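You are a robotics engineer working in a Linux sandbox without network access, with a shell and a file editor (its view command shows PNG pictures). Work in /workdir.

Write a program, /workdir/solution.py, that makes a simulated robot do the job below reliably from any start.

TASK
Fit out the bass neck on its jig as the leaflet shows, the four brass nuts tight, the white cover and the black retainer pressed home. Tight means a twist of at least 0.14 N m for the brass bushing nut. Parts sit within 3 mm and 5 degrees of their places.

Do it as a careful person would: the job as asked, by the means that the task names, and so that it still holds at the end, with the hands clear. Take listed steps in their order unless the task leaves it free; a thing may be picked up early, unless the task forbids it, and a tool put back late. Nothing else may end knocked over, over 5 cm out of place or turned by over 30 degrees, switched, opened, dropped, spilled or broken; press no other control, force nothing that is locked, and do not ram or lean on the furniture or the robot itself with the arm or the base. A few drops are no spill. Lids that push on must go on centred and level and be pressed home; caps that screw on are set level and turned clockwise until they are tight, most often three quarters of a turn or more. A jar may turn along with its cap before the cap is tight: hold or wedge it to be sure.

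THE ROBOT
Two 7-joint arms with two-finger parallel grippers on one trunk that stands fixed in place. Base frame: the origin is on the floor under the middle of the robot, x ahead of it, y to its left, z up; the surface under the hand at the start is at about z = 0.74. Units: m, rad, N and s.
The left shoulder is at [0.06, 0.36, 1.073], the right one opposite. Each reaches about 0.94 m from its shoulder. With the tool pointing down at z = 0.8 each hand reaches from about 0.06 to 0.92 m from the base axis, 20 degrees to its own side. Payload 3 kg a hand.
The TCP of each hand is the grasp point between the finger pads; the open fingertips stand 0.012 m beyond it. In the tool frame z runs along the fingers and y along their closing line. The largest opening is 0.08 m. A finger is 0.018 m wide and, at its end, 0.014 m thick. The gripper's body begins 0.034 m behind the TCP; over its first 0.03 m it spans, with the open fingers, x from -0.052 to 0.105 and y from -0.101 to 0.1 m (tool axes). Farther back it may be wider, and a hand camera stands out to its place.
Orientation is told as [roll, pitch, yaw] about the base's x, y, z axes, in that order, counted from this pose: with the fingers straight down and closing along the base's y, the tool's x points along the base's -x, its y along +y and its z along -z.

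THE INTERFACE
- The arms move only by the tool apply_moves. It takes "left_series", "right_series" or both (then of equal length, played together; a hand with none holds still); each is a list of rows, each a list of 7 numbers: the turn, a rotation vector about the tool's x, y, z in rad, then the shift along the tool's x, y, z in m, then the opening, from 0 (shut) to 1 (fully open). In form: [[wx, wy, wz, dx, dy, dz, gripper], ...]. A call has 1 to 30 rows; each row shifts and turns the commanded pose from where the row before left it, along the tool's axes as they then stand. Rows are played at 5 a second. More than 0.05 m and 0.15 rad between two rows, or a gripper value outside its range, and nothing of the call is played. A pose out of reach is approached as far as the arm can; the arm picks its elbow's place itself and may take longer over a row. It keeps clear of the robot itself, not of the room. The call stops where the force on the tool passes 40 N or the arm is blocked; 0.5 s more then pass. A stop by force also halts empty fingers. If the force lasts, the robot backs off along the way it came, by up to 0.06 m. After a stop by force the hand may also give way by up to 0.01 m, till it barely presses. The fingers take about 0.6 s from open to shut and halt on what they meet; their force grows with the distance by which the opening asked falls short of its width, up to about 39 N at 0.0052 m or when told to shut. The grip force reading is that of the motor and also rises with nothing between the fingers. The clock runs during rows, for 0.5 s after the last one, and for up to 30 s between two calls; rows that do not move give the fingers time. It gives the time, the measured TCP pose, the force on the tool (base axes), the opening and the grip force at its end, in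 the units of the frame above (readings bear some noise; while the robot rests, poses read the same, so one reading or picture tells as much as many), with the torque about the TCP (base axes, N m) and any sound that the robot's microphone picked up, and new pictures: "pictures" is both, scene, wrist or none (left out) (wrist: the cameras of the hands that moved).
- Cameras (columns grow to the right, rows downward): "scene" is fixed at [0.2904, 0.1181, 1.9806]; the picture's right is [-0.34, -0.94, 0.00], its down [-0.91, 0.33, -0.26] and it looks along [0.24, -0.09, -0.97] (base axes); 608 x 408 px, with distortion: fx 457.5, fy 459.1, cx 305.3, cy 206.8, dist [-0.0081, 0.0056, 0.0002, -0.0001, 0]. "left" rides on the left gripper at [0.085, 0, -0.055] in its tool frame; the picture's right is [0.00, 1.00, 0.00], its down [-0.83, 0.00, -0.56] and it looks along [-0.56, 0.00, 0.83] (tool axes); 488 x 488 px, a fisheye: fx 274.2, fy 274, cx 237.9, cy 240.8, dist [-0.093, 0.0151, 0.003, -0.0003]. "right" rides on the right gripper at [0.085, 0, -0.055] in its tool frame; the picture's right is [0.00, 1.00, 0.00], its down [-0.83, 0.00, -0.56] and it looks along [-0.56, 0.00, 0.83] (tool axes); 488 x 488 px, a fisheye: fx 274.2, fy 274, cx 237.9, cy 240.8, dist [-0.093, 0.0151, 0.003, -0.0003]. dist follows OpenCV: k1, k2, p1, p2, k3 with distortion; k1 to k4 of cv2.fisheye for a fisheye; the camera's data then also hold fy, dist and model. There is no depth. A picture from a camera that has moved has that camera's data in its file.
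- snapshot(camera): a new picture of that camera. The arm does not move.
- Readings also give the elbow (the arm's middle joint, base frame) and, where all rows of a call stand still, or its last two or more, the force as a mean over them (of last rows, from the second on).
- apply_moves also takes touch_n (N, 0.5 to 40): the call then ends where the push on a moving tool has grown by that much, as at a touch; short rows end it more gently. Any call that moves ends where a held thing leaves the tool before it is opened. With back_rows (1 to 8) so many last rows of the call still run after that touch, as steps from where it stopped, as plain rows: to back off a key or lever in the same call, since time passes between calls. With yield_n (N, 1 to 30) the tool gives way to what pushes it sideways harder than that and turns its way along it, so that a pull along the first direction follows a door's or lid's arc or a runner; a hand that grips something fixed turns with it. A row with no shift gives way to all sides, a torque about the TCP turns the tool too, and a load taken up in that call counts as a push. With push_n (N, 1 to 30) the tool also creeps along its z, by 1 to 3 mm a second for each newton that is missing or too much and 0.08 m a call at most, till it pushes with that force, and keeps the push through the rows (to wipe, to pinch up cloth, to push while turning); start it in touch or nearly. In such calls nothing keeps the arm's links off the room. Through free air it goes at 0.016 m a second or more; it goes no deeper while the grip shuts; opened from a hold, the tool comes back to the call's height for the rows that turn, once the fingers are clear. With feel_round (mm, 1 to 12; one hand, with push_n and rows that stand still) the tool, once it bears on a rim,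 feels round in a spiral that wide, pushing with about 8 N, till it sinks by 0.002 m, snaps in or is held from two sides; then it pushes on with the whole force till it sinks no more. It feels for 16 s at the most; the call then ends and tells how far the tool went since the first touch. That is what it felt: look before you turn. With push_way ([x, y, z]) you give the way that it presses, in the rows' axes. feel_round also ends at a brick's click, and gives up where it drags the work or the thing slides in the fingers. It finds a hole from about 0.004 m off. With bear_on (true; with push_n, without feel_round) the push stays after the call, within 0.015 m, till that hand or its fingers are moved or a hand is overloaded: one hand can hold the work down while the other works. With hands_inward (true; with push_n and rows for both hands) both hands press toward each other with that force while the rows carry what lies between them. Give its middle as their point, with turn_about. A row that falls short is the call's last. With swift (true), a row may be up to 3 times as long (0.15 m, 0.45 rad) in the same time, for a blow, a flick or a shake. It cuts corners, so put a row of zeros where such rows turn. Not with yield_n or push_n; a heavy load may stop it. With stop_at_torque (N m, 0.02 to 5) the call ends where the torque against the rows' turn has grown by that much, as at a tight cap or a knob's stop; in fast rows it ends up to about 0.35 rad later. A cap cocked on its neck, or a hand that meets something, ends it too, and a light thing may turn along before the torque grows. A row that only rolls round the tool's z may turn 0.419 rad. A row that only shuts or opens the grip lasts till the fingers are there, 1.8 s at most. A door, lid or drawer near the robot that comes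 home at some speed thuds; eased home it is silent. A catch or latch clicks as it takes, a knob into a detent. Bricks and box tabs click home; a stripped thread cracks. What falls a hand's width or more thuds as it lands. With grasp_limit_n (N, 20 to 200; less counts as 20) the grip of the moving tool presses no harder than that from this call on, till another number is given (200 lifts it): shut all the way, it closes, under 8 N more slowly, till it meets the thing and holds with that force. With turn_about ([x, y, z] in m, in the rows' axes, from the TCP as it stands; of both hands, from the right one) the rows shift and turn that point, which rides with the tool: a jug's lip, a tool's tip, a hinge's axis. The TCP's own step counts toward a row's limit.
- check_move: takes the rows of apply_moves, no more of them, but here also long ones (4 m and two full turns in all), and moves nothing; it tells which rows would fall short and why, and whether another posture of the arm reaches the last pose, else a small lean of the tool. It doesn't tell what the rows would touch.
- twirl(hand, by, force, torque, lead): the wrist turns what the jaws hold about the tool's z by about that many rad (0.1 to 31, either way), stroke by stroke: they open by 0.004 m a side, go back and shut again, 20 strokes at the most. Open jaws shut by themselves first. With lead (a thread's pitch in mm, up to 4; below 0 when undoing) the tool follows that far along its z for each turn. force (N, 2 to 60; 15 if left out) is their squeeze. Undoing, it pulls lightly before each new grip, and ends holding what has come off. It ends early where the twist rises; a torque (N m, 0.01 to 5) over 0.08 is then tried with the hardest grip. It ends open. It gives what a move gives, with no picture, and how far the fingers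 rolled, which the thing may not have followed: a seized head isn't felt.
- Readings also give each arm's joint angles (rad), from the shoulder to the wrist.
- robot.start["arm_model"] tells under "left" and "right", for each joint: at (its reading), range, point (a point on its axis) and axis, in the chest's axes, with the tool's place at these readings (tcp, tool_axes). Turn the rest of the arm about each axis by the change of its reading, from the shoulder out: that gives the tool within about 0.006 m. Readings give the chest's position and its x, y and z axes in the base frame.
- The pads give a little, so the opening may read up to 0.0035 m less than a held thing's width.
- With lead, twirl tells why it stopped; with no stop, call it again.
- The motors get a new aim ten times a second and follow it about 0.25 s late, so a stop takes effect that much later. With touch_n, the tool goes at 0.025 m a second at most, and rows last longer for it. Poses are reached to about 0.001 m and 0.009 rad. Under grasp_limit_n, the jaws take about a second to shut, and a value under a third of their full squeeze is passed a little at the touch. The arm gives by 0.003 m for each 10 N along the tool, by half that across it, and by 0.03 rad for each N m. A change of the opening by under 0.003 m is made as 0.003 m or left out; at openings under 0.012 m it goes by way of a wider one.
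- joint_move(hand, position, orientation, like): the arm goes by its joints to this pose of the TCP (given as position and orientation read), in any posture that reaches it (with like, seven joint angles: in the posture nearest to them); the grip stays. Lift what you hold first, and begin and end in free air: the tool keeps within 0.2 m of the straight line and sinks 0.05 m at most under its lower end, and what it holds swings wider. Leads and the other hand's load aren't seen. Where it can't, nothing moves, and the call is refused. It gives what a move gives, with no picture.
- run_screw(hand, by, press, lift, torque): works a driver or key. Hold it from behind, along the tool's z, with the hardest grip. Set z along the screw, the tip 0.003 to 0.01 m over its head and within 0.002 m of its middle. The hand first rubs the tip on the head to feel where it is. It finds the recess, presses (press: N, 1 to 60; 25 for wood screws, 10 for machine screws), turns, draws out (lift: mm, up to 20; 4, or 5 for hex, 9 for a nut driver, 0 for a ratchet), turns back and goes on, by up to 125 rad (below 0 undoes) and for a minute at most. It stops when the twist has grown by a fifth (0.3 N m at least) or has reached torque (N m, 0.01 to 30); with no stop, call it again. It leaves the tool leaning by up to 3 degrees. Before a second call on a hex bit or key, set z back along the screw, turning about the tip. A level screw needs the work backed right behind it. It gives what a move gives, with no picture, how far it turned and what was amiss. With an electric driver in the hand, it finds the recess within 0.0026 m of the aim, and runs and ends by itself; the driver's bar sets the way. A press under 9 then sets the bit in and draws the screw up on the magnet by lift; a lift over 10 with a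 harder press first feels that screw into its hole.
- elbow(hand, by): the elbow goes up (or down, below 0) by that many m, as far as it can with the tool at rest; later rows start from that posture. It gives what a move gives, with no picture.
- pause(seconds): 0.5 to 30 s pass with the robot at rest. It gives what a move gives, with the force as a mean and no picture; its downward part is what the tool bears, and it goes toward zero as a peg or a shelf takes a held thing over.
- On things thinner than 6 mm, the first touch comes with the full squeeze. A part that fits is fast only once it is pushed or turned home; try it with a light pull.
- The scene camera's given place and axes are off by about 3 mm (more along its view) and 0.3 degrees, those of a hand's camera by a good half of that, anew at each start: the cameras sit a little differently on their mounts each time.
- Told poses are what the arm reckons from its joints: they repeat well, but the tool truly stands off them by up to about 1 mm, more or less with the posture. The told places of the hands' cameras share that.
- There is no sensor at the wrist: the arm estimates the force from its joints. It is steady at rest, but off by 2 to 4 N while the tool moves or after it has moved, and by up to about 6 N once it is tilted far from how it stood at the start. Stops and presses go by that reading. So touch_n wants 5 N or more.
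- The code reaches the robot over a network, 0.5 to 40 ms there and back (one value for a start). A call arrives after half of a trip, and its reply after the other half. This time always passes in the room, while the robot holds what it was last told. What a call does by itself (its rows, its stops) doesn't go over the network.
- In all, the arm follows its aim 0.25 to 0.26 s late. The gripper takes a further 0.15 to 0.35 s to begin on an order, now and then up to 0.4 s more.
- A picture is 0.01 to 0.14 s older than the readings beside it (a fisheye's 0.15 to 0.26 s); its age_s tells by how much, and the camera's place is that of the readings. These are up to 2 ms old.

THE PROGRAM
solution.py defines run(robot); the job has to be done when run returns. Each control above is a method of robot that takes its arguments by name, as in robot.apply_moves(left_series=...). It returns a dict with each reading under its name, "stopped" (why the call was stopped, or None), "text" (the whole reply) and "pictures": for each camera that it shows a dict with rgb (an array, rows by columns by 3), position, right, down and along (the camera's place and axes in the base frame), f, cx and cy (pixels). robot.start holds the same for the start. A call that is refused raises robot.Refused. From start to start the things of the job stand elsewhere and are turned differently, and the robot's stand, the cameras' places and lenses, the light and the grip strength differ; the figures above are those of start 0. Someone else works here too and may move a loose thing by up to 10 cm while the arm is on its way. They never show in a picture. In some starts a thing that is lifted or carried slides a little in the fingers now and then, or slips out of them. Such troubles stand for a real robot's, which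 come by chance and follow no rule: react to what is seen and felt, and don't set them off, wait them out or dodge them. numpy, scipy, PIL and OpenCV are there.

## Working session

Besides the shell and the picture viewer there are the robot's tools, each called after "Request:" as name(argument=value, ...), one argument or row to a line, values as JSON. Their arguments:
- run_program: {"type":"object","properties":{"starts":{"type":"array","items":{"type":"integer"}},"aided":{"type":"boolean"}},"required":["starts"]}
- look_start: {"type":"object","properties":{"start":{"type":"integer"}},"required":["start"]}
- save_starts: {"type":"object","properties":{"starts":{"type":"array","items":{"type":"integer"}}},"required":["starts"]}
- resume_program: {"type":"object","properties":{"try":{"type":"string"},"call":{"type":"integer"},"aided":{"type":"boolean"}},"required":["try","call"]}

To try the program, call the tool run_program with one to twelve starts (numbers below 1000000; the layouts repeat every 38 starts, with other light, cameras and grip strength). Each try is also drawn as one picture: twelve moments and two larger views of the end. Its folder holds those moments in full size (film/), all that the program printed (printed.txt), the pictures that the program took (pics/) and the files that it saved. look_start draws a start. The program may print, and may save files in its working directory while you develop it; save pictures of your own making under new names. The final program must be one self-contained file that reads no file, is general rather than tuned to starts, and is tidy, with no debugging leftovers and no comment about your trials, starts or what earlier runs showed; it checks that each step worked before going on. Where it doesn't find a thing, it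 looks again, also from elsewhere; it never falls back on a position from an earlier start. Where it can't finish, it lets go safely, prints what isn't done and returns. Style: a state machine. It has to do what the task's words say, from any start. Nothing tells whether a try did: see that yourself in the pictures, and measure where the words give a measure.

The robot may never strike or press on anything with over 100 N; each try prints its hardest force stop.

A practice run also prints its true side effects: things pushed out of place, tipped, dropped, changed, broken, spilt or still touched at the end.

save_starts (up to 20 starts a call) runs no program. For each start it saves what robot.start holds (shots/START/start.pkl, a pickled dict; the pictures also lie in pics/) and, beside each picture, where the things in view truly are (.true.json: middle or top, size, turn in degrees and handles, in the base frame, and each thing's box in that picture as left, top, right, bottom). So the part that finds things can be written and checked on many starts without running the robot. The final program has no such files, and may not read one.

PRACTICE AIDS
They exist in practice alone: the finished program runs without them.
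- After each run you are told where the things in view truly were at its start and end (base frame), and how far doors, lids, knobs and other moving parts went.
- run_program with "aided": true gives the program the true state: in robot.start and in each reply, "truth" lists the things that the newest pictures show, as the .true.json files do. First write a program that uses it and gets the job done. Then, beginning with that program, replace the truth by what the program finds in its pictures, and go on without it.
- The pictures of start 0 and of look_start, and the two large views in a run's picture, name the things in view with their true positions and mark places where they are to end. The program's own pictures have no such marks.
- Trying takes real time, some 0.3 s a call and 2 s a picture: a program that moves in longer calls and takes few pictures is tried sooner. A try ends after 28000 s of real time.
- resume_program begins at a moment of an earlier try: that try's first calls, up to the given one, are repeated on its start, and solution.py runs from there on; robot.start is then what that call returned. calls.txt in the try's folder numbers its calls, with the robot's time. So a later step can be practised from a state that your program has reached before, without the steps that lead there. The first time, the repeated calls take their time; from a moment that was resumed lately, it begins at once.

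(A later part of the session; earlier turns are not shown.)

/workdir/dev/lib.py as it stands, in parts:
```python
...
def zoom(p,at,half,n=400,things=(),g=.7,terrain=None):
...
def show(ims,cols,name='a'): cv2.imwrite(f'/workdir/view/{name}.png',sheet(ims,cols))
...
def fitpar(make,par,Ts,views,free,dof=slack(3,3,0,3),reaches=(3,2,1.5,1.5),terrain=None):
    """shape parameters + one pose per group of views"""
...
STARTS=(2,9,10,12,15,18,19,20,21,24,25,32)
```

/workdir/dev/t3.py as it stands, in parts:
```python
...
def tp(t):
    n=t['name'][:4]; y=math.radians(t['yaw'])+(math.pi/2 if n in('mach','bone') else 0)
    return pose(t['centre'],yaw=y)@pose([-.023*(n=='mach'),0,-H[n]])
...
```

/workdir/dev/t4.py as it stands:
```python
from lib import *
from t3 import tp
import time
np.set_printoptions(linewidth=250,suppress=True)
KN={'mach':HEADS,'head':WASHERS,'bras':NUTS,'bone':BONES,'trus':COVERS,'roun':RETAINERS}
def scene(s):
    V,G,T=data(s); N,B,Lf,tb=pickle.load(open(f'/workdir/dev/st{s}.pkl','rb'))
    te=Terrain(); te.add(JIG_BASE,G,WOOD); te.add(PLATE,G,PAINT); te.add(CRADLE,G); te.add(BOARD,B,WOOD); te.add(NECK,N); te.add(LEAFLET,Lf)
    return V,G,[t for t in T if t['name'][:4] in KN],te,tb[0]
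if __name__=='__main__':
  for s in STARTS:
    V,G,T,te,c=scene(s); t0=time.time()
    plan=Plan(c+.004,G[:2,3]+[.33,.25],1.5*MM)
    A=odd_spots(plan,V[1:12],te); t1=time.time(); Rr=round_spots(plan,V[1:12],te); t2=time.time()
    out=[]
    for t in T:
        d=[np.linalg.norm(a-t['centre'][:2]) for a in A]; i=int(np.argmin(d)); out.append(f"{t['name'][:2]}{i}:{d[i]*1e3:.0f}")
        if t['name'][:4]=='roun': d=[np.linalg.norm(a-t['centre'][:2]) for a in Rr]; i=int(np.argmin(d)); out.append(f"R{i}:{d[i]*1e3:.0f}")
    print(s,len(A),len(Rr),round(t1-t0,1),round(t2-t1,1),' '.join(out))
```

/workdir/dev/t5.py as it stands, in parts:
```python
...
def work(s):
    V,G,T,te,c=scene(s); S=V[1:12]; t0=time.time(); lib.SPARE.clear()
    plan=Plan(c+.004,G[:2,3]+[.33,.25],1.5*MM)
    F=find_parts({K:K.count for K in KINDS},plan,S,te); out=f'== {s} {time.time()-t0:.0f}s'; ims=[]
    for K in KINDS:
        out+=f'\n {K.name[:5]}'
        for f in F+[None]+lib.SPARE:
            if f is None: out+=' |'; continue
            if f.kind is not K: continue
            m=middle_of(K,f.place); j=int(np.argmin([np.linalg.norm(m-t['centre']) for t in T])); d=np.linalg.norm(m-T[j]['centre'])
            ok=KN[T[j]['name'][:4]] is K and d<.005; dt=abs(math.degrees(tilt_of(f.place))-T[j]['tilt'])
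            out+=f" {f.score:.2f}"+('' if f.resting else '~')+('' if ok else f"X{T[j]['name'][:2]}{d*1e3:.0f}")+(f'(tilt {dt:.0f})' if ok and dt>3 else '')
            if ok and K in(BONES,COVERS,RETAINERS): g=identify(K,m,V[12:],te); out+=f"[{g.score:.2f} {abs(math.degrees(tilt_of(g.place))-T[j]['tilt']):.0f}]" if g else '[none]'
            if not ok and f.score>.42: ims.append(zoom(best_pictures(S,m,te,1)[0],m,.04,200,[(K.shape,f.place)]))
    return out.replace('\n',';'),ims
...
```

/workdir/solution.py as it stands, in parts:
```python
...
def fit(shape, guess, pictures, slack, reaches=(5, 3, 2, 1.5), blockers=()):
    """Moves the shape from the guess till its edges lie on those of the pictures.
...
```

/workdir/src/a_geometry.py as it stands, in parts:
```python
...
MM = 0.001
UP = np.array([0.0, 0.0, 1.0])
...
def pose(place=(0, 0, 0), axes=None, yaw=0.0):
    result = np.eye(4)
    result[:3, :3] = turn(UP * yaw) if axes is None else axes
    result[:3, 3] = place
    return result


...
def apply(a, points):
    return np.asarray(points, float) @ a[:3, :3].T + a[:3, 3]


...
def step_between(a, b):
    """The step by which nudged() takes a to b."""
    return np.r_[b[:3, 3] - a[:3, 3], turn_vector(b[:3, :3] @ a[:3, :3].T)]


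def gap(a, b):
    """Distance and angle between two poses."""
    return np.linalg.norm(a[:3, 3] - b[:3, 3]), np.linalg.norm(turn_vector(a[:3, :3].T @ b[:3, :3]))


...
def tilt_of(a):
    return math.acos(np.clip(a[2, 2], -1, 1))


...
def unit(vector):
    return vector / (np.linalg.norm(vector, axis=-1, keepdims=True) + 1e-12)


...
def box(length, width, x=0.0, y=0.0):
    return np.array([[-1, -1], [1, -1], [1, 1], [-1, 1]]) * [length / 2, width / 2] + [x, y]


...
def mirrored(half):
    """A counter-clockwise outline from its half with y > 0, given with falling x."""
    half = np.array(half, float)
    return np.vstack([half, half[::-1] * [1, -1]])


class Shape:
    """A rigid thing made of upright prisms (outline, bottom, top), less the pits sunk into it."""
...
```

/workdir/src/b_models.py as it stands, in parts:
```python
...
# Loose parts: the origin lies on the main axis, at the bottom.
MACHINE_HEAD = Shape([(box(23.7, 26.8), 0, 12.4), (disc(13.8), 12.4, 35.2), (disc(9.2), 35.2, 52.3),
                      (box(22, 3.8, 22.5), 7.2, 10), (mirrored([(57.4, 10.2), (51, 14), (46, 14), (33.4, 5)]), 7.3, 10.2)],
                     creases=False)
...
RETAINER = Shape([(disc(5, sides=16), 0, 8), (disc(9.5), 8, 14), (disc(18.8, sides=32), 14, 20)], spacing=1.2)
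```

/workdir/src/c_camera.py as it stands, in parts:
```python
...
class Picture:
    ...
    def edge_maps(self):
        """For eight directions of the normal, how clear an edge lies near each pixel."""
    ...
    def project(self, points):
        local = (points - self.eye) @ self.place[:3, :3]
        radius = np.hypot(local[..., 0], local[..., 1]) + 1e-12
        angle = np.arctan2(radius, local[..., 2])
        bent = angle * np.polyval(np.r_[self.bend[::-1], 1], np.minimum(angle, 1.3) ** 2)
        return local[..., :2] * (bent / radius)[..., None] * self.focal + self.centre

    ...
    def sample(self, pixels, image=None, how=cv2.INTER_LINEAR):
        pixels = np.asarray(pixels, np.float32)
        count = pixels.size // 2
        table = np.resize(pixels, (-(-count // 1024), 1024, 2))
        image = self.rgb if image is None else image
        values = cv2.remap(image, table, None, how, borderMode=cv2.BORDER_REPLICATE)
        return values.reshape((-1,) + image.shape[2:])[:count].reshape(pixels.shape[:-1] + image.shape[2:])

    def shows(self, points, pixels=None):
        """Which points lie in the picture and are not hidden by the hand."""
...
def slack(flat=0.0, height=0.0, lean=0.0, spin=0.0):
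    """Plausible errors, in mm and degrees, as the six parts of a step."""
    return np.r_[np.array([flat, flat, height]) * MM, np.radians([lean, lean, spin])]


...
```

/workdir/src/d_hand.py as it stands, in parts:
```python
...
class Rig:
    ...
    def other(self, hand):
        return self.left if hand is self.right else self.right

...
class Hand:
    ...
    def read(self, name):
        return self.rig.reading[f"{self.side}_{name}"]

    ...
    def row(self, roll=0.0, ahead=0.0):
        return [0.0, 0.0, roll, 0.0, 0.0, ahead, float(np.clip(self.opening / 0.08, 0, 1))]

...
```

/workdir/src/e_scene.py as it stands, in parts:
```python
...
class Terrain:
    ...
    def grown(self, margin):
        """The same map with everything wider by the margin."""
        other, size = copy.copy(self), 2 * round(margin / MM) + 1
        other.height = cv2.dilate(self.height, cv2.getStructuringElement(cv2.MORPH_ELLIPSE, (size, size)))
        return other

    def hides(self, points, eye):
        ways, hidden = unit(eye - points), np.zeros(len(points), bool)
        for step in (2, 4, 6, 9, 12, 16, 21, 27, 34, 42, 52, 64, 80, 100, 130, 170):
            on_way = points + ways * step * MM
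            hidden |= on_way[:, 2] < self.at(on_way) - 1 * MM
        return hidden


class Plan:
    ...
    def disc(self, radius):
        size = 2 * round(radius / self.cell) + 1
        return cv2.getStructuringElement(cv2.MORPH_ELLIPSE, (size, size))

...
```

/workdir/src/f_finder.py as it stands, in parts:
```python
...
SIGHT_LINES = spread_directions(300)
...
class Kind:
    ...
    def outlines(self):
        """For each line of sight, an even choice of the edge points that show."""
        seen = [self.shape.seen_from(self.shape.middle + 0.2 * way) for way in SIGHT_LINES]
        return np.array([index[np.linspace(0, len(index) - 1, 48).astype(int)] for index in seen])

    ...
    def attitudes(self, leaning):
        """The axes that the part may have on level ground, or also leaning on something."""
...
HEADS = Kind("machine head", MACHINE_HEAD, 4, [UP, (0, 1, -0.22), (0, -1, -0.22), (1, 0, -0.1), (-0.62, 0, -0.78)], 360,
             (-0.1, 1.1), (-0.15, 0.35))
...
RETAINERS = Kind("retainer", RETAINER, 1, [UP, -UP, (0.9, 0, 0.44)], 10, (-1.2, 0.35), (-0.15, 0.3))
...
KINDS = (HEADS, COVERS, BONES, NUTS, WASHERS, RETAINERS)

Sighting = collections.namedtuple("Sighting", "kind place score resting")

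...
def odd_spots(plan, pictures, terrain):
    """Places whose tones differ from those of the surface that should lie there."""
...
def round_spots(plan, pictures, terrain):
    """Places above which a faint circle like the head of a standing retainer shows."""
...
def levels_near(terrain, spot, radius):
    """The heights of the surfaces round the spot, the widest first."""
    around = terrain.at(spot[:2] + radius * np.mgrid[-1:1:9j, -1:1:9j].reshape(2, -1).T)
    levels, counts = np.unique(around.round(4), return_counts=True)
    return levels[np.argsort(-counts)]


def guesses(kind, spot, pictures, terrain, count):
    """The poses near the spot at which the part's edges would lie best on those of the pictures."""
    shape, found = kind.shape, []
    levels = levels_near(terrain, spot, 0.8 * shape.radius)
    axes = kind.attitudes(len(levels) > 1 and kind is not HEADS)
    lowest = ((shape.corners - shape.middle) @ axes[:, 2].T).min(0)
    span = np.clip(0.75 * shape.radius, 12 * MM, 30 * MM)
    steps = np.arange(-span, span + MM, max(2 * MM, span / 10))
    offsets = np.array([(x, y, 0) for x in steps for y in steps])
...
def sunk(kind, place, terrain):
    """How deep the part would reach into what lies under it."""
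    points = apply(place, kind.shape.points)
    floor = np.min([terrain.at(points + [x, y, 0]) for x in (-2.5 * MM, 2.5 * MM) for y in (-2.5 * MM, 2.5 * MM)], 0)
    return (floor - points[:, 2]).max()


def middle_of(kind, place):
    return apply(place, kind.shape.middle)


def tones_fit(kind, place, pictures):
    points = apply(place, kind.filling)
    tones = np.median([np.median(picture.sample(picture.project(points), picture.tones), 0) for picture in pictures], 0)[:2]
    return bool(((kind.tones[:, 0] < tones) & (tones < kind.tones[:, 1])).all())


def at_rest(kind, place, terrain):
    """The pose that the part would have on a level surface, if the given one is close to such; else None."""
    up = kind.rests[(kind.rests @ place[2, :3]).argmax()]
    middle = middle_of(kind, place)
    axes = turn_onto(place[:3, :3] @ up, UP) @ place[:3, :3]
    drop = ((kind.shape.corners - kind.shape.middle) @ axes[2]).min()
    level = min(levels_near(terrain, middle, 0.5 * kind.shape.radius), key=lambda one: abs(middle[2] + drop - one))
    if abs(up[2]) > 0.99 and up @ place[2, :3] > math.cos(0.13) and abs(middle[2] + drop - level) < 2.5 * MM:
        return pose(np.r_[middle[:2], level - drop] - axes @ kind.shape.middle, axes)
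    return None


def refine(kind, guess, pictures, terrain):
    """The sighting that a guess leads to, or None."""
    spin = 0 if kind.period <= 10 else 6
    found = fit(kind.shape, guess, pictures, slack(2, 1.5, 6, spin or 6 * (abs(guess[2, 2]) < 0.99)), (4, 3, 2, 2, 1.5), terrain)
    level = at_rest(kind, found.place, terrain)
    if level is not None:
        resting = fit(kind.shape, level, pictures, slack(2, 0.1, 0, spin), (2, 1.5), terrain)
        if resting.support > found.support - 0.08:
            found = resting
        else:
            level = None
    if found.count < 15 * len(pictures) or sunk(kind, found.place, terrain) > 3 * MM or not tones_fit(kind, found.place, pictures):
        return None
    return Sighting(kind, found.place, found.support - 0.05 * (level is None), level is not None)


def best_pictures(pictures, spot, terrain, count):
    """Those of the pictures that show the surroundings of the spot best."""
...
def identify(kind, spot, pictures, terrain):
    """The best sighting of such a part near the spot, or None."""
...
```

View /workdir/view/a.png

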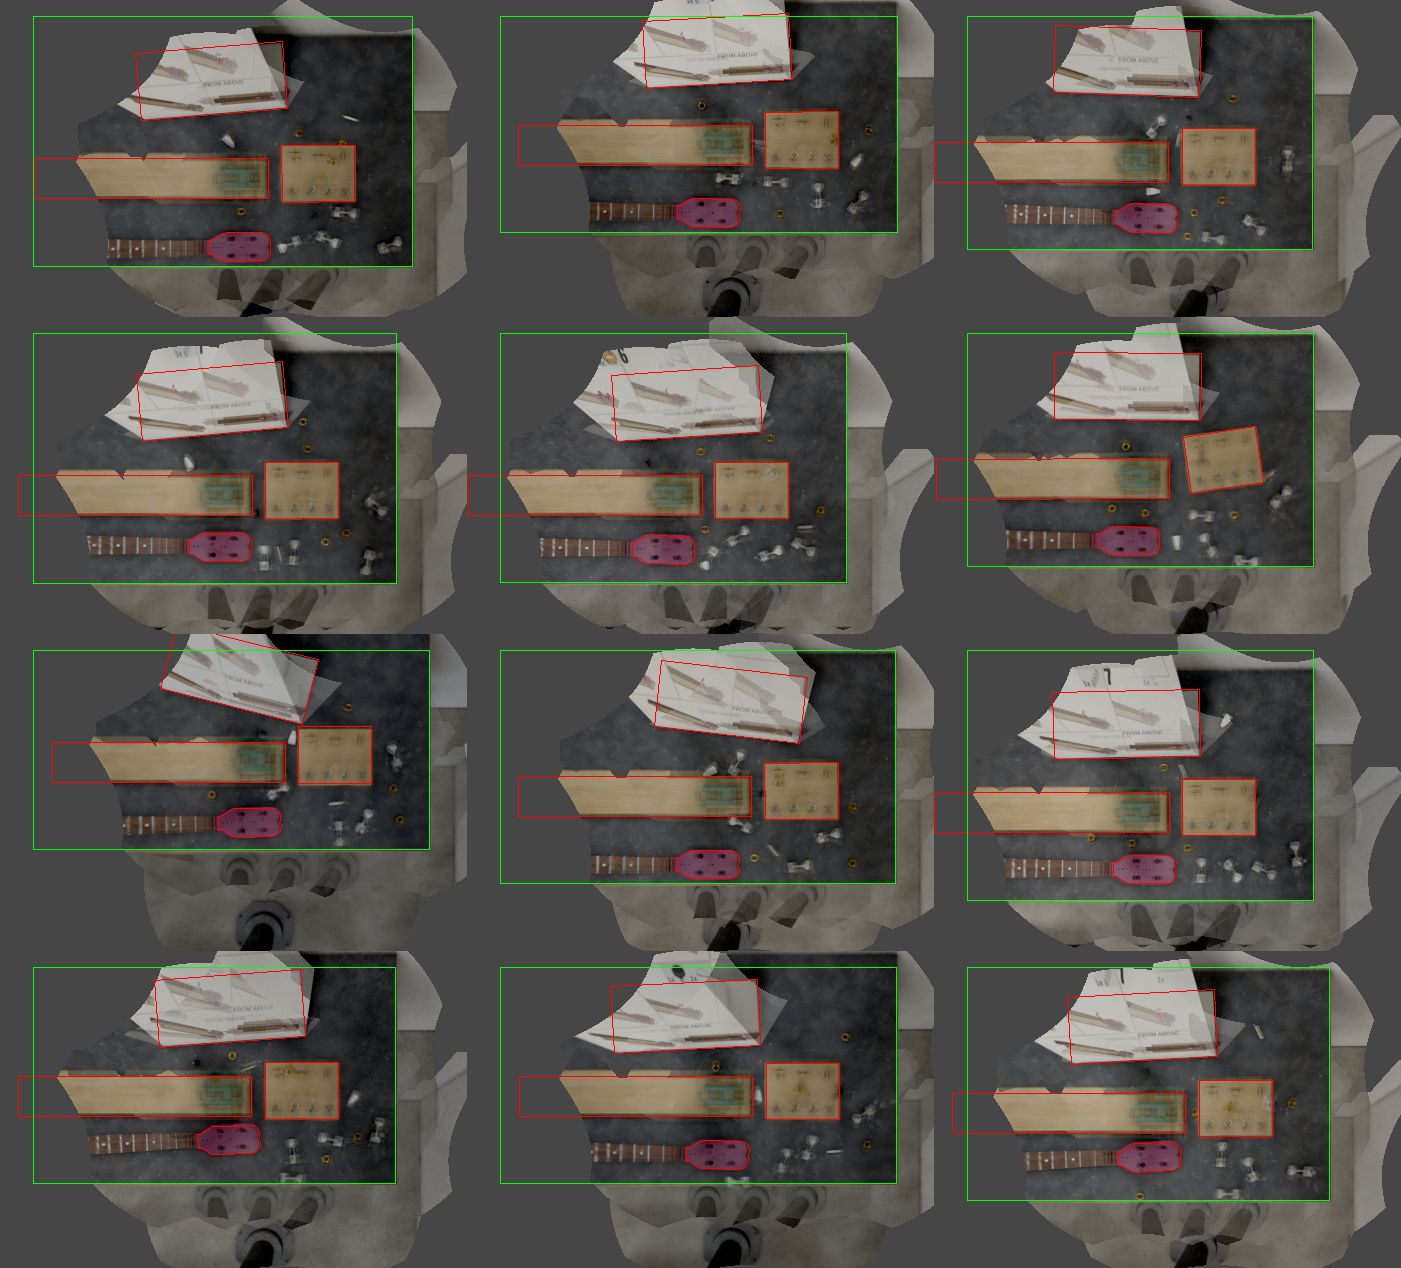

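```bash
cd /workdir/dev && sed -i 's/zoom(best_pictures(S,m,te,1)\[0\]/zoom((best_pictures(S,m,te,1)+nearest(S,m,1))[0]/' t5.py && cat > t6.py <<'EOF'
from t4 import *
ims=[]
for s in (9,12,21):
    V,G,T,te,c=scene(s)
    for t in [t for t in T if t['name'][:4]=='mach'][:2]:
        X=tp(t); vs=best_pictures(V[1:],X[:3,3],te,3); X=fit(MACHINE_HEAD,X,vs,slack(3,0,0,3)).place
        f=fit(MACHINE_HEAD,X,vs,slack(3,2,5,3)); print(s,(step_between(X,f.place)*np.r_[[1e3]*3,[57]*3]).round(1),f.support,fit(MACHINE_HEAD,X,vs,slack(3,0,0,3)).support)
        ims+=[zoom(v,middle_of(HEADS,X),.048,340,[(MACHINE_HEAD,X)]) for v in vs[:2]]
for s in (18,24,12,20):
    V,G,T,te,c=scene(s); t=[t for t in T if t['name'][:4]=='roun'][0]; c=np.array(t['centre'])
    f=identify(RETAINERS,c,V[1:],te); v=best_pictures(V[1:],c,te,3)[0]; ims.append(zoom(v,c,.018,340,[(RETAINER,f.place)],g=.5))
show(ims,4)
EOF
python3 t6.py
```

```text
9 [ 0.   0.1  0.9  0.2 -0.1  0.2] 0.6651668063664986 0.611485549236297
9 [ 0.3 -0.1  1.  -0.4 -0.  -0. ] 0.6409344255428574 0.5729267285042974
12 [ 0.4 -0.2  0.8 -0.2 -0.8 -0.4] 0.6235259436359419 0.5386590101136322
12 [ 0.1  0.4  1.1  0.3 -0.3 -0.1] 0.582195058631119 0.4960270314975418
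21 [ 0.  -0.6  1.2 -1.8  0.2  0.5] 0.6636739545226179 0.6133381210167568
21 [-0.3 -0.3 -0.4 -0.8  0.7 -0.1] 0.6606595938658534 0.6342624273998895
```

View /workdir/view/a.png

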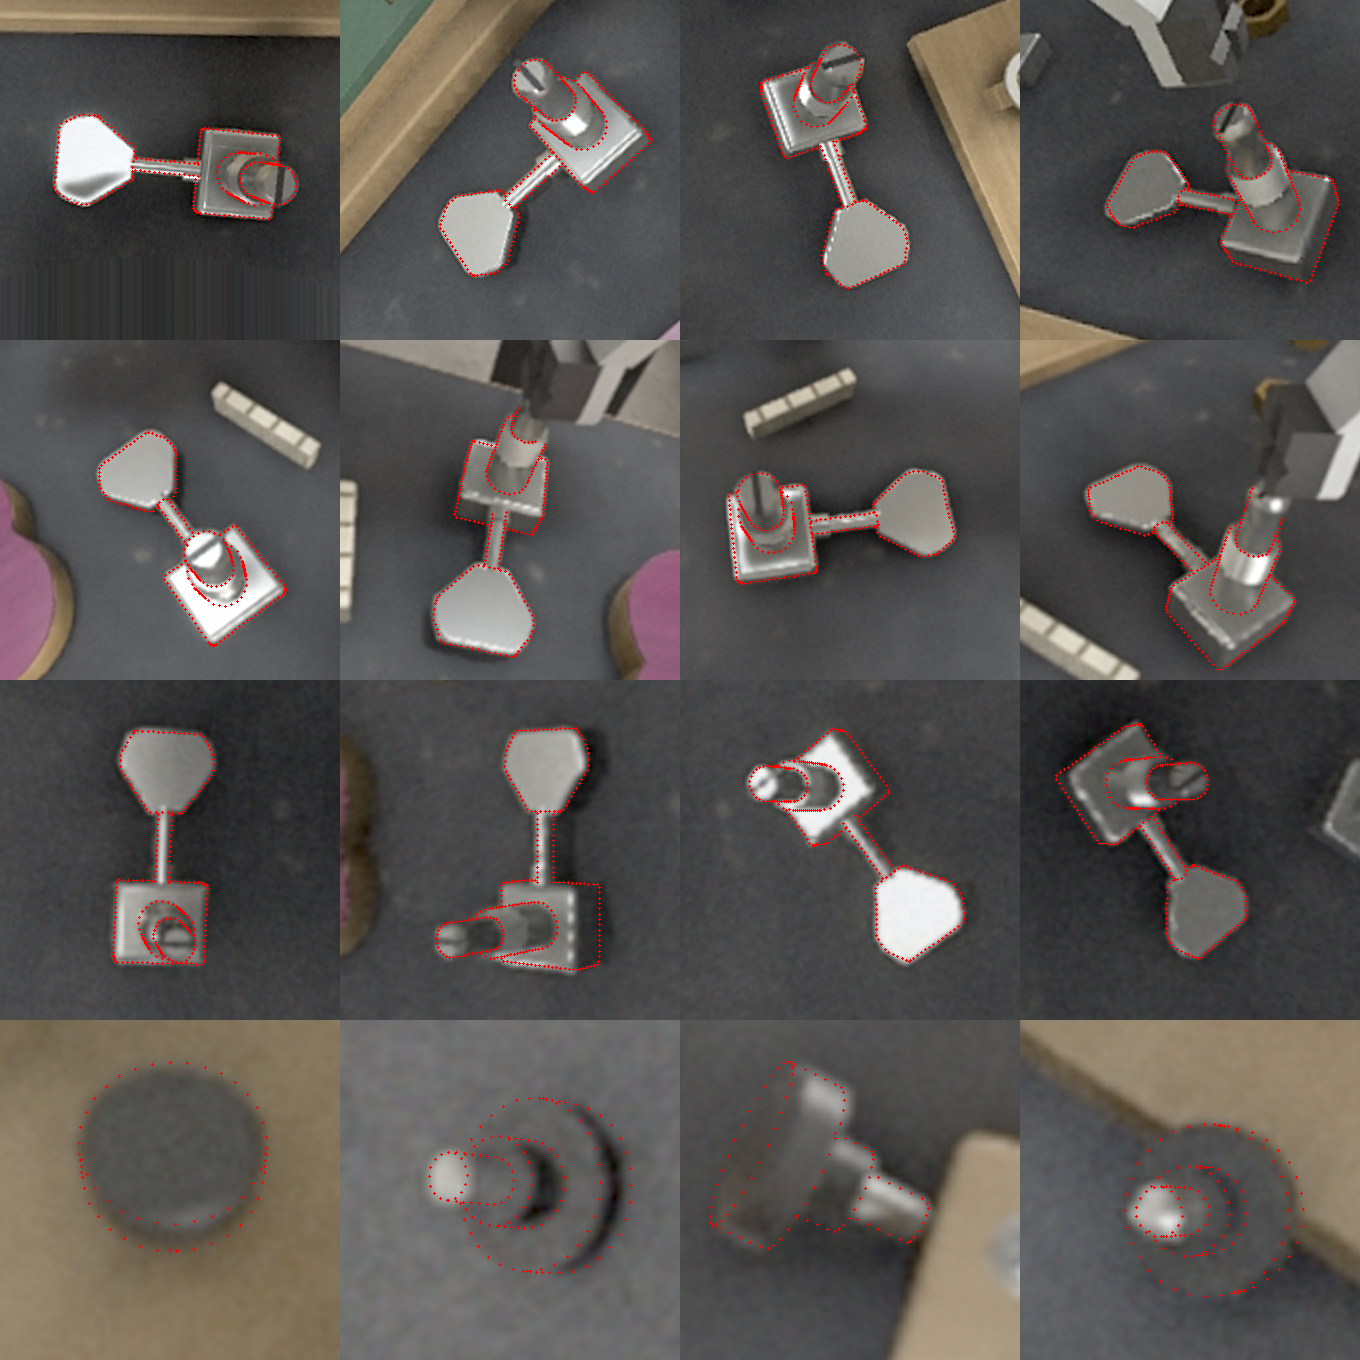

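```bash
cd /workdir/dev && cat > t6.py <<'EOF'
from t4 import *
Z=collections.defaultdict(list); D=collections.defaultdict(lambda:([],[]))
for s in STARTS:
    V,G,T,te,c=scene(s)
    for t in T:
        K=KN[t['name'][:4]]
        if t['tilt']>1 and K is not RETAINERS: continue
        c=np.array(t['centre']); vs=best_pictures(V[1:12] if K is HEADS else V[1:],c,te,4)
        if len(vs)<3: continue
        if t['tilt']>1: X=identify(K,c,V[1:],te).place
        else:
            X=tp(t); X[2,3]=round(t['foot_top_z'][0],3); X=fit(K.shape,X,vs,slack(3,0,0,3),(6,4,3,2,1.5)).place
            f=fit(K.shape,X,vs,slack(2,2,0,3),(3,2,1.5,1.5)); Z[K.name].append((f.place-X)[2,3]*1e3)
        D[K.name][0].append(X); D[K.name][1].append(vs)
for k,v in Z.items(): print(k,len(v),np.median(v).round(2),np.std(v).round(2))
pickle.dump(dict(D),open('/tmp/D.pkl','wb')) if 0 else None
def mh(p): return Shape([(box(p['a'],p['b']),p['z0'],p['z1']),(disc(p['d1']),p['z1'],p['z2']),(disc(p['d2']),p['z2'],p['z3']),(box(22,p['sw'],22.5),p['s0'],p['s1']),(mirrored([(p['x0'],p['y0']),(p['x1'],p['y1']),(p['x2'],p['y2']),(p['x3'],p['y3'])]),p['k0'],p['k1'])],creases=False)
par=dict(a=23.7,b=26.8,z0=0.01,z1=12.4,d1=13.8,z2=35.2,d2=9.2,z3=52.3,sw=3.8,s0=7.2,s1=10.,x0=57.4,y0=10.2,x1=51.,y1=14.,x2=46.,y2=14.,x3=33.4,y3=5.,k0=7.3,k1=10.2)
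Ts,vs=D['machine head']; fitpar(mh,par,Ts[::2],vs[::2],list(par),slack(2,0,0,2))
def ret(p): return Shape([(disc(p['d0'],sides=16),p['z0'],p['z1']),(disc(p['d1']),p['z1'],p['z2']),(disc(p['d2'],sides=32),p['z2'],p['z3'])],spacing=1.2)
par=dict(d0=5.,z0=0.01,z1=8.,d1=9.5,z2=14.,d2=18.8,z3=20.)
Ts,vs=D['retainer']; print([round(math.degrees(tilt_of(T))) for T in Ts]); fitpar(ret,par,Ts,vs,list(par),slack(2,.2,0,0))
def cov(p): return Shape([(mirrored([(p['x0'],p['y0']),(p['x1'],p['y1']),(p['x2'],p['y2']),(p['x3'],p['y3']),(p['x4'],p['y4'])]),p['z0'],p['z1'])],spacing=1.2)
par=dict(x0=20.,y0=2.6,x1=18.5,y1=4.4,x2=2.,y2=8.9,x3=-17.5,y3=10.65,x4=-19.6,y4=9.,z0=6.6,z1=10.)
Ts,vs=D['cover']; fitpar(cov,par,Ts,vs,list(par),slack(2,0,0,2))
EOF
python3 t6.py
```

```text
machine head 44 1.64 0.44
washer 39 0.21 0.33
bone nut 10 -0.01 0.17
brass nut 43 0.15 0.33
cover 8 -0.24 0.26
retainer 9 -0.35 0.34
{'a': 23.54, 'b': 25.99, 'z0': 1.34, 'z1': 14.16, 'd1': 13.7, 'z2': 35.96, 'd2': 8.89, 'z3': 53.22, 'sw': 4.28, 's0': 9.9, 's1': 11.42, 'x0': 57.81, 'y0': 10.44, 'x1': 52.05, 'y1': 13.78, 'x2': 46.12, 'y2': 14.37, 'x3': 33.55, 'y3': 5.16, 'k0': 10.4, 'k1': 11.43} support 0.673
[0, 0, 0, 65, 0, 0, 0, 147, 0, 180, 0, 0]
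{'d0': 4.83, 'z0': 0.83, 'z1': 8.8, 'd1': 8.88, 'z2': 14.77, 'd2': 19.0, 'z3': 19.28} support 0.616
{'x0': 20.22, 'y0': 2.6, 'x1': 18.67, 'y1': 4.51, 'x2': 2.34, 'y2': 9.08, 'x3': -17.79, 'y3': 10.85, 'x4': -19.95, 'y4': 8.63, 'z0': 6.72, 'z1': 9.61} support 0.772
```

```bash
cd /workdir && python3 - <<'EOF'
s=open('src/b_models.py').read()
i=s.index('MACHINE_HEAD =')
s=s[:i]+'''MACHINE_HEAD = Shape([(box(20, 22), 0, 1.2), (box(23.6, 26), 1.2, 14.1), (disc(13.7), 14.1, 36), (disc(8.9), 36, 53.4),
                      (box(22, 4.2, 22.5), 9.6, 11.6), (mirrored([(57.8, 10.4), (52, 13.8), (46.1, 14.3), (33.5, 5.1)]), 10, 11.6)],
                     creases=False)
WASHER = Shape([(disc(22.6, sides=36), 0, 1.5)], [(disc(14.7), 0, 1.5)])
NUT = Shape([(disc(19 / math.cos(math.pi / 6), sides=6), 0, 8)], [(disc(14), 0, 8)], spacing=1.2)
BONE = Shape([(box(40, 5), 0, 11.2)], spacing=1.2)
COVER = Shape([(mirrored([(20.2, 2.6), (18.7, 4.5), (2.3, 9.05), (-17.8, 10.8), (-19.9, 8.7)]), 6.7, 9.8)]
              + [(disc(3.2, x, sides=8), 0, 6.7) for x in (-11, 11)], spacing=1.2)
RETAINER = Shape([(disc(4.9, sides=16), 0, 8.6), (disc(9), 8.6, 14.6), (disc(18.8, sides=32), 14.6, 19.5)], spacing=1.2)
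'''
open('src/b_models.py','w').write(s)
s=open('src/f_finder.py').read()
s=s.replace('''    if found.count < 15 * len(pictures) or sunk(kind, found.place, terrain) > 3 * MM or not tones_fit(kind, found.place, pictures):
        return None
    return Sighting(kind, found.place, found.support - 0.05 * (level is None), level is not None)
''','''    if sunk(kind, found.place, terrain) > 3 * MM or not tones_fit(kind, found.place, pictures):
        return None
    return Sighting(kind, found.place, found.support * found.count / (found.count + 15) - 0.04 * (level is None), level is not None)
''')
s=s.replace("up @ place[2, :3] > math.cos(0.13)","up @ place[2, :3] > math.cos(0.2)")
s=s.replace("if resting.support > found.support - 0.08:","if resting.support > found.support - 0.07:")
open('src/f_finder.py','w').write(s)
EOF
cd dev; OMP_NUM_THREADS=1 python3 t5.py
```

```text
== 2 27s; machi 0.67 0.65 0.64 0.63 |; cover 0.78[0.79 0] | 0.39Xma26 0.37~Xbo4; bone  0.70[0.76 0] | 0.37Xma22; brass 0.75 0.72 0.70 0.70~ | 0.36~Xhe12; washe 0.71 0.68 0.67 0.66 |; retai 0.56[0.44 0] |
== 9 30s; machi 0.74 0.73 0.66 0.63 |; cover 0.82[0.75 0] | 0.46Xma27 0.44Xma27; bone  0.73~[0.80 0] | 0.40Xma24 0.37~Xma25; brass 0.84 0.80 0.77 0.77 | 0.46~Xma220 0.39~Xbr59; washe 0.77 0.76 0.74 0.74 | 0.39~Xma31; retai 0.63[0.56 0] |
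== 10 33s; machi 0.73 0.70 0.67 0.65 |; cover 0.78[0.67 0] | 0.43~Xbo2 0.42Xma26; bone  0.85[none] | 0.44Xma22; brass 0.76 0.76 0.72 0.72 | 0.41~Xma87 0.41~Xtr77; washe 0.71 0.68 0.68 0.67 |; retai 0.53[0.53 0] | 0.43~Xma44 0.37~Xbo49
== 12 33s; machi 0.68 0.68 0.67 0.63 |; cover 0.71[0.77 0] | 0.42~Xma26 0.41~Xbo5; bone  0.77[0.79 0] |; brass 0.70 0.70 0.70 0.66 |; washe 0.70 0.68 0.67 0.65 |; retai 0.47~[0.49 2] |
== 15 36s; machi 0.72 0.71 0.70 0.66 | 0.38~Xma130 0.37~Xbr34; cover 0.54Xbo5 | 0.41Xma27 0.39Xma27; bone  0.45Xma24 | 0.44~Xtr4 0.44~Xro189; brass 0.78 0.77 0.76 0.74 | 0.46~Xro194 0.39~Xtr43; washe 0.75 0.74 0.71 0.68 |; retai 0.59[0.52 0] | 0.40~Xtr53 0.40~Xtr69
== 18 35s; machi 0.65 0.62 0.62 0.54 |; cover 0.68[0.70 0] | 0.45~Xma24 0.44Xbo7; bone  0.66~[0.64 0] | 0.39Xma23 0.37Xma24; brass 0.65~(tilt 7) 0.65 0.57 0.52 | 0.41~Xbr43 0.41~Xbr78; washe 0.67 0.62 0.61 0.59 |; retai 0.64[0.67 0] |
== 19 36s; machi 0.70 0.69 0.64 0.61 |; cover 0.64~(tilt 3)[0.63 0] | 0.38Xma27; bone  0.66[0.76 0] | 0.37~Xhe20; brass 0.70 0.66~(tilt 10) 0.59 0.58~(tilt 10) | 0.42~Xro54; washe 0.68 0.64 0.61 0.57 |; retai 0.50[0.52 0] |
== 20 40s; machi 0.69 0.64 0.63 0.61 |; cover 0.76[0.68 0] | 0.43~Xbo5 0.41Xma35; bone  0.75[0.75 0] | 0.39Xma27 0.37Xma24; brass 0.72 0.71 0.70 0.68 | 0.38~Xhe109; washe 0.70 0.67 0.66 0.59 | 0.36~Xhe28; retai 0.57~[0.51 2] |
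== 21 30s; machi 0.73 0.69 0.66 0.64 | 0.48~Xhe70 0.35~Xhe28; cover 0.83[0.80 0] | 0.51~Xbo5 0.48~Xma27; bone  0.82[0.77 0] | 0.48Xma23 0.42~Xbr73; brass 0.78 0.75 0.74 0.71 | 0.69~Xhe95 0.47~Xbr67; washe 0.72 0.71 0.70~(tilt 4) 0.68 | 0.67~Xhe103 0.37~Xro6; retai 0.62[0.63 0] | 0.40~Xma22 0.36~Xbr52
== 24 33s; machi 0.71 0.65 0.62 0.61 | 0.40Xhe26; cover 0.75[0.76 0] | 0.56~Xma27 0.47~Xma26; bone  0.77[none] | 0.42Xma24 0.40~Xma27; brass 0.76 0.70~ 0.70 0.64 | 0.49~Xhe91 0.49~Xbr89; washe 0.70 0.66 0.66 0.65 | 0.41~Xma32 0.38Xma34; retai 0.65[0.69 0] | 0.46~Xma22 0.46~Xma24
== 25 32s; machi 0.67 0.64 0.64 0.57 |; cover 0.75~[0.69 2] | 0.44~Xbo3 0.38Xma27; bone  0.74[0.77 0] |; brass 0.64~(tilt 9) 0.63 0.62 0.62 |; washe 0.66 0.65 0.63 0.63 |; retai 0.55[0.59 0] |
== 32 31s; machi 0.71 0.71 0.70 0.70 | 0.39~Xhe26; cover 0.78[0.74 0] | 0.49~Xbo5 0.48Xma27; bone  0.77[0.84 0] | 0.49~Xbr77 0.44~Xma45; brass 0.80 0.76 0.75 0.68~(tilt 6) | 0.39~Xtr28 0.36~Xbr73; washe 0.77 0.73 0.73 0.69 |; retai 0.57~Xma37 | 0.56[0.62 0] 0.50~Xma28
```

View /workdir/view/a.png

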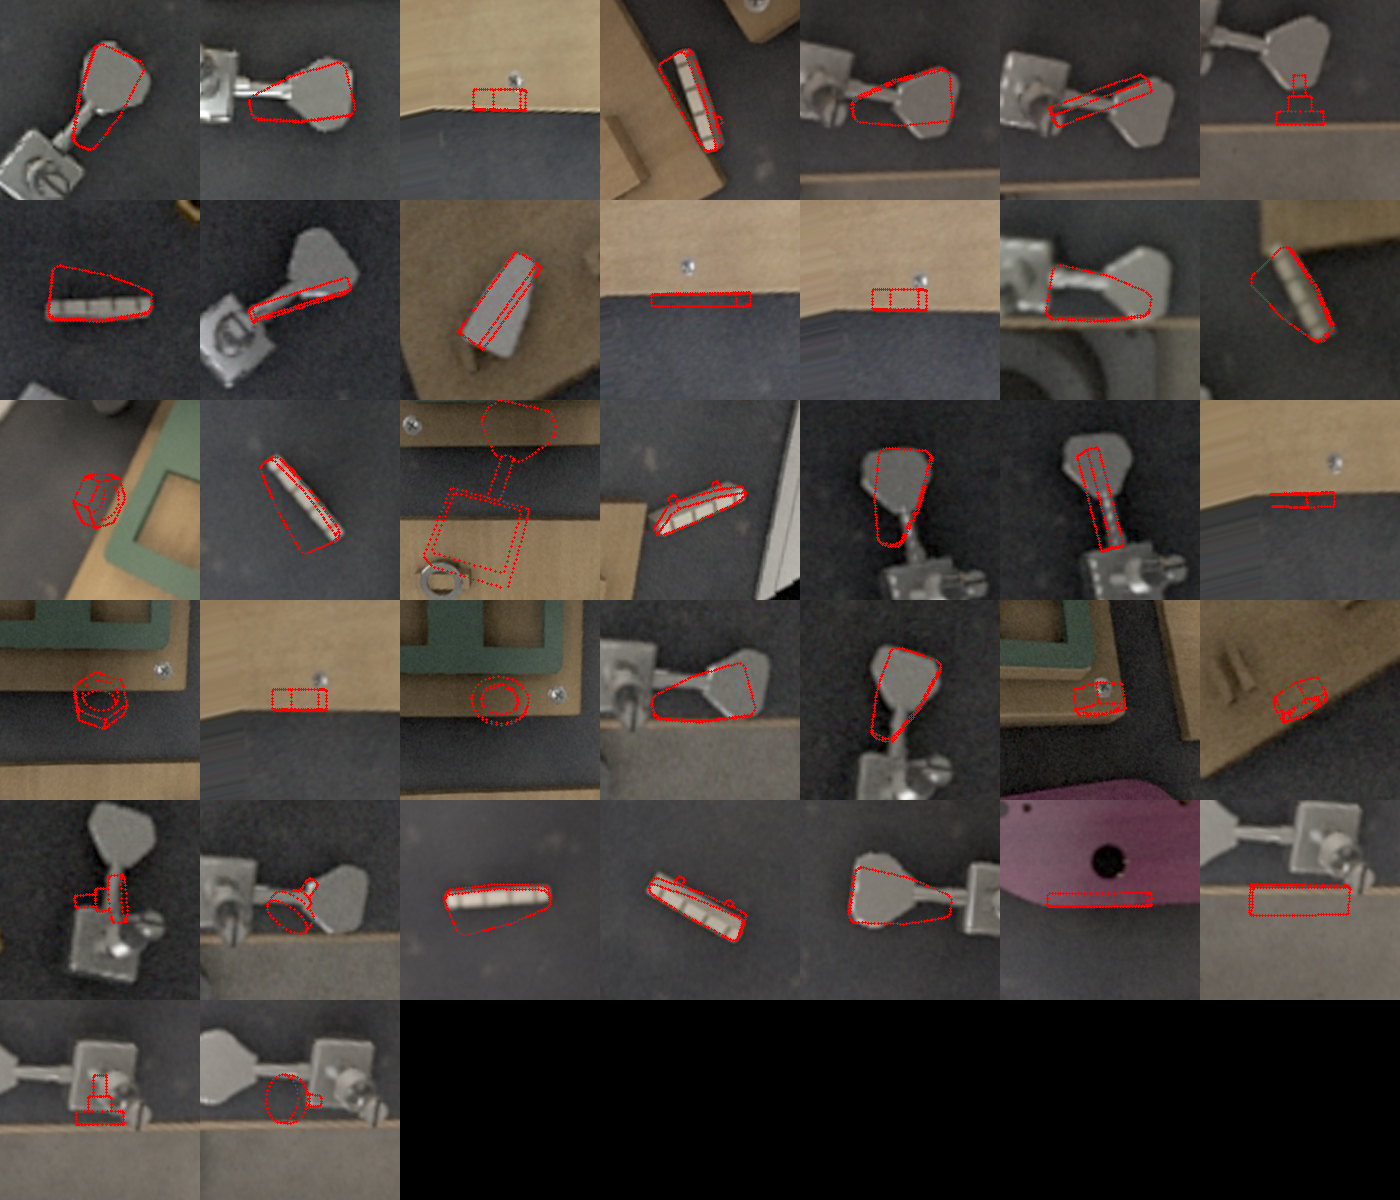

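```bash
cd /workdir && python3 - <<'EOF'
s=open('src/f_finder.py').read()
i=s.index('def guesses')
s=s[:i]+'''def guesses(kind, spot, pictures, terrain):
    """Poses near the spot at which the part's edges would lie well on those of the pictures, the best first."""
    shape, found = kind.shape, []
    levels = levels_near(terrain, spot, 1.3 * shape.radius)
    axes = kind.attitudes(len(levels) > 1 and kind is not HEADS)
    lowest = ((shape.corners - shape.middle) @ axes[:, 2].T).min(0)
    span = np.clip(0.75 * shape.radius, 12 * MM, 30 * MM)
    steps = np.arange(-span, span + MM, max(2 * MM, span / 10))
    offsets = np.array([(x, y, 0) for x in steps for y in steps])
    for level in levels[:2]:
        middles = np.r_[spot[:2], level] - lowest[:, None] * UP
        score = np.zeros((len(axes), len(offsets)))
        for picture in pictures:
            index = kind.outlines[(np.einsum("oji,oj->oi", axes, picture.eye - middles) @ SIGHT_LINES.T).argmax(1)]
            points = (shape.points[index] - shape.middle) @ axes.transpose(0, 2, 1) + middles[:, None]
            pixels = picture.project(points)
            along = picture.project(points + 0.1 * MM * shape.ways[index] @ axes.transpose(0, 2, 1)) - pixels
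            normal = np.rint(np.arctan2(along[..., 1], along[..., 0]) * 8 / math.pi + 4).astype(int) % 8
            _, rows, columns = picture.edge_maps.shape
            cells = (normal * rows * columns + np.rint(pixels) @ [1, columns]).astype(np.int32)
            shifts = (np.rint(picture.project(middles[0] + offsets) - picture.project(middles[0])) @ [1, columns]).astype(np.int32)
            score += picture.edge_maps.take(cells[..., None] + shifts, mode="clip").mean(1) / len(pictures)
        found += [(row.max(), middle + offsets[row.argmax()], one) for row, middle, one in zip(score, middles, axes)]
    found.sort(key=lambda one: -one[0])
    return [pose(middle - one @ shape.middle, one) for score, middle, one in found[:300] if score > max(0.18, 0.75 * found[0][0])]


def sunk(kind, place, terrain):
    """How deep the part would reach into what lies under it."""
    points = apply(place, kind.shape.points)
    floor = np.min([terrain.at(points + [x, y, 0]) for x in (-2.5 * MM, 2.5 * MM) for y in (-2.5 * MM, 2.5 * MM)], 0)
    return (floor - points[:, 2]).max()


def middle_of(kind, place):
    return apply(place, kind.shape.middle)


def is_level(place):
    return abs(place[2, 2]) > 0.9999


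def tones_fit(kind, place, pictures):
    points = apply(place, kind.filling)
    tones = np.median([np.median(picture.sample(picture.project(points), picture.tones), 0) for picture in pictures], 0)[:2]
    return bool(((kind.tones[:, 0] < tones) & (tones < kind.tones[:, 1])).all())


def refine(kind, guess, pictures, terrain, level):
    """The sighting that a guess leads to, with the part kept level at its height or left free."""
    loose = slack(2.5, 0.1, 0, 6 * (kind.period > 10)) if level else slack(2.5, 1.5, 8, 8)
    place = fit(kind.shape, guess, pictures, loose, (5, 3, 2, 2) + (2, 1.5) * (not level), terrain).place
    checks = [fit(kind.shape, place, [picture], slack(0.2, 0.2), (1.5,), terrain) for picture in pictures]
    weights = np.array([min(one.count / 40, 1) for one in checks])
    score = (weights @ [one.support for one in checks] + 0.1) / (weights.sum() + 0.4) - 0.05 * (not level)
    return Sighting(kind, place, score * tones_fit(kind, place, pictures) * (sunk(kind, place, terrain) < 3 * MM))


def best_pictures(pictures, spot, terrain, count):
    """Those of the pictures that show the surroundings of the spot best."""
    points = np.r_[spot[:2], 0] + np.array([[0, 0, 0], [1, 1, 0], [1, -1, 0], [-1, 1, 0], [-1, -1, 0]]) * 8 * MM
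    points[:, 2] = terrain.at(points) + 8 * MM
    ranked = []
    for picture in pictures:
        shown = (picture.shows(points) & ~terrain.hides(points, picture.eye)).mean()
        way = picture.eye - points[0]
        if shown > 0.5 and np.linalg.norm(way) < 0.5:
            ranked.append((np.linalg.norm(way) / shown / unit(way)[2] ** 0.5, picture))
    return [picture for _, picture in sorted(ranked, key=lambda pair: pair[0])[:count]]


def identify(kind, spot, pictures, terrain):
    """The best sighting of such a part near the spot; its score is 0 where there is none."""
    views, found, tried = best_pictures(pictures, spot, terrain, 4), [Sighting(kind, None, 0.0)], {True: [], False: []}
    for guess in guesses(kind, spot, views, terrain) if views else []:
        for level in (True, False)[not is_level(guess):]:
            if len(tried[level]) < 3 - level and all(gap(guess, other)[1] > 0.4 for other in tried[level]):
                if sunk(kind, guess, terrain) < 4 * MM:
                    tried[level].append(guess)
                    if tones_fit(kind, guess, views):
                        found.append(refine(kind, guess, views, terrain, level))
    return max(found, key=lambda one: one.score)


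def find_parts(wanted, plan, pictures, terrain):
    """Sightings of the wanted numbers of parts, as far as the pictures show them on that part of the bench."""
    spots, found, terrain = odd_spots(plan, pictures, terrain)[:45], [], copy.deepcopy(terrain)
    for kind in filter(wanted.get, KINDS):
        extra = round_spots(plan, pictures, terrain)[:8] if kind is RETAINERS else []
        taken = terrain.grown(3 * MM).height > terrain.height.min() + 0 if 0 else None
        sightings = [identify(kind, spot, pictures, terrain) for spot in extra + spots if terrain.surface[terrain.cells(spot)] != CLUTTER]
        for one in sorted(sightings, key=lambda one: -one.score):
            if one.score > 0.35 and sunk(kind, one.place, terrain) < 3 * MM and not claimed(one, terrain):
                if sum(other.kind is kind for other in found) < wanted[kind]:
                    found.append(one)
                    terrain.add(kind.shape, one.place)
                else: SPARE.append(one)
    return found
def claimed(one, terrain):
    return np.mean(terrain.surface[terrain.cells(apply(one.place, one.kind.filling))] == CLUTTER) > 0.2
SPARE=[]
'''
s=s.replace('"kind place score resting"','"kind place score"')
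open('src/f_finder.py','w').write(s)
t=open('dev/t5.py').read()
t=t.replace("f.resting","is_level(f.place)").replace("if g else","if g.score else").replace("for f in F+[None]+lib.SPARE:","for f in F+[None]+[q for q in lib.SPARE if q.kind is K][:2]:")
open('dev/t5.py','w').write(t)
EOF
cd dev; OMP_NUM_THREADS=1 python3 t5.py
```

```text
== 2 52s; machi 0.68 0.67 0.66 0.66 |; cover 0.78[0.73 0] | 0.43~Xbo5; bone  0.71[0.77 0] |; brass 0.73 0.72 0.68 0.67~ |; washe 0.70 0.69 0.68 0.66 | 0.43~Xbr164 0.40~Xtr172; retai 0.56[0.46 0] |
== 9 53s; machi 0.74 0.71 0.68 0.63 |; cover 0.80[0.72 0] |; bone  0.76~[0.76 0] | 0.39~Xma163; brass 0.82 0.79 0.76 0.76 | 0.43~Xma220 0.39Xbr60; washe 0.76 0.76 0.75 0.73 | 0.46~Xma168 0.46~Xbr148; retai 0.64[0.57 0] | 0.45~Xma182 0.42~Xma157
== 10 48s; machi 0.72 0.69 0.68 0.64 | 0.39~Xbr102; cover 0.76[0.68 0] | 0.39~Xbo9; bone  0.83[0.50 31] |; brass 0.76 0.75 0.74 0.71 | 0.42~Xtr77 0.40~Xma94; washe 0.71 0.69 0.68 0.66 | 0.36~Xtr230; retai 0.53[0.55 0] | 0.37~Xma21 0.36~Xbo49
== 12 48s; machi 0.67 0.66 0.65 0.63 |; cover 0.72[0.75 0] | 0.41~Xbo6; bone  0.79[0.80 0] |; brass 0.68 0.68 0.66 0.64 |; washe 0.70 0.69 0.67 0.67 | 0.41~Xtr103; retai 0.52~[0.52 2] | 0.35~Xbr171
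== 15 65s; machi 0.70 0.70 0.67 0.66 | 0.39~Xma112 0.38~Xma131; cover 0.59~Xtr6 |; bone  0.81[0.79 0] | 0.43~Xbr89; brass 0.76 0.75 0.74 0.71 | 0.47~Xro196 0.39~Xro137; washe 0.74 0.73 0.71 0.71 | 0.38Xma116 0.35~Xbr81; retai 0.59[0.53 0] | 0.41Xbr74 0.40Xtr61
== 18 66s; machi 0.63 0.61 0.60 0.56 | 0.37~Xbr143 0.37~Xbr143; cover 0.68[0.68 0] | 0.44Xbo7; bone  0.63~[0.65 1] | 0.42~Xma39; brass 0.63 0.63~(tilt 7) 0.57 0.51 | 0.41~Xbr78 0.38~Xbr86; washe 0.66 0.61 0.60~(tilt 6) 0.58 |; retai 0.65[0.65 0] | 0.37~Xtr122
== 19 44s; machi 0.69 0.67 0.63 0.59 |; cover 0.63[0.65 0] |; bone  0.64[0.75 0] | 0.49~Xhe14; brass 0.69 0.59 0.58 0.57~(tilt 10) | 0.40~Xro52; washe 0.69 0.63 0.61 0.58~(tilt 5) | 0.36~Xhe27; retai 0.50[0.53 0] |
== 20 45s; machi 0.70 0.65 0.62 0.61 |; cover 0.74[0.75 0] | 0.42Xbo8; bone  0.78[0.79 0] | 0.55~Xbr174 0.38~Xbr138; brass 0.73 0.72 0.69 0.69 | 0.37~Xhe109; washe 0.72 0.68 0.67 0.66 | 0.47~Xbr188 0.42~Xtr159; retai 0.55~[0.53 2] | 0.38~Xma23 0.36Xhe136
== 21 61s; machi 0.71 0.70 0.67 0.65 | 0.40~Xma160 0.39Xbo23; cover 0.76[0.81 0] | 0.49~Xbo5 0.46~Xbo3; bone  0.83[0.79 0] |; brass 0.78 0.76 0.73 0.70 | 0.40~Xbr69 0.38Xro38; washe 0.73 0.71 0.69~(tilt 3) 0.68 | 0.45~Xro5 0.42~Xbr142; retai 0.65[0.65 0] | 0.50~Xma21 0.38~Xbr184
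== 24 64s; machi 0.70 0.69 0.66 0.63 |; cover 0.76[0.74 0] |; bone  0.77[0.44 34] |; brass 0.74 0.68 0.68 0.67~(tilt 4) | 0.49~Xhe91 0.46~Xro197; washe 0.69 0.67 0.66 0.66 | 0.39~Xro121 0.38~Xtr118; retai 0.65[0.67 0] | 0.45Xma19 0.43Xhe65
== 25 51s; machi 0.64 0.63 0.62 0.55 |; cover 0.73~[0.66 1] | 0.42~Xbo3; bone  0.72[0.75 0] |; brass 0.62 0.61 0.60~(tilt 9) 0.60 |; washe 0.68 0.65 0.62 0.62 |; retai 0.57[0.58 0] |
== 32 55s; machi 0.71 0.69 0.69 0.67 |; cover 0.76[0.76 0] | 0.47Xbo4 0.44~Xbo4; bone  0.75[0.80 0] | 0.58~Xma32; brass 0.77 0.74 0.74 0.69~ | 0.39~Xtr28 0.35~Xbr55; washe 0.76 0.73 0.72 0.69 | 0.42~Xbr63 0.41~Xro172; retai 0.57[0.59 0] | 0.38~Xbo220 0.35~Xma119
```

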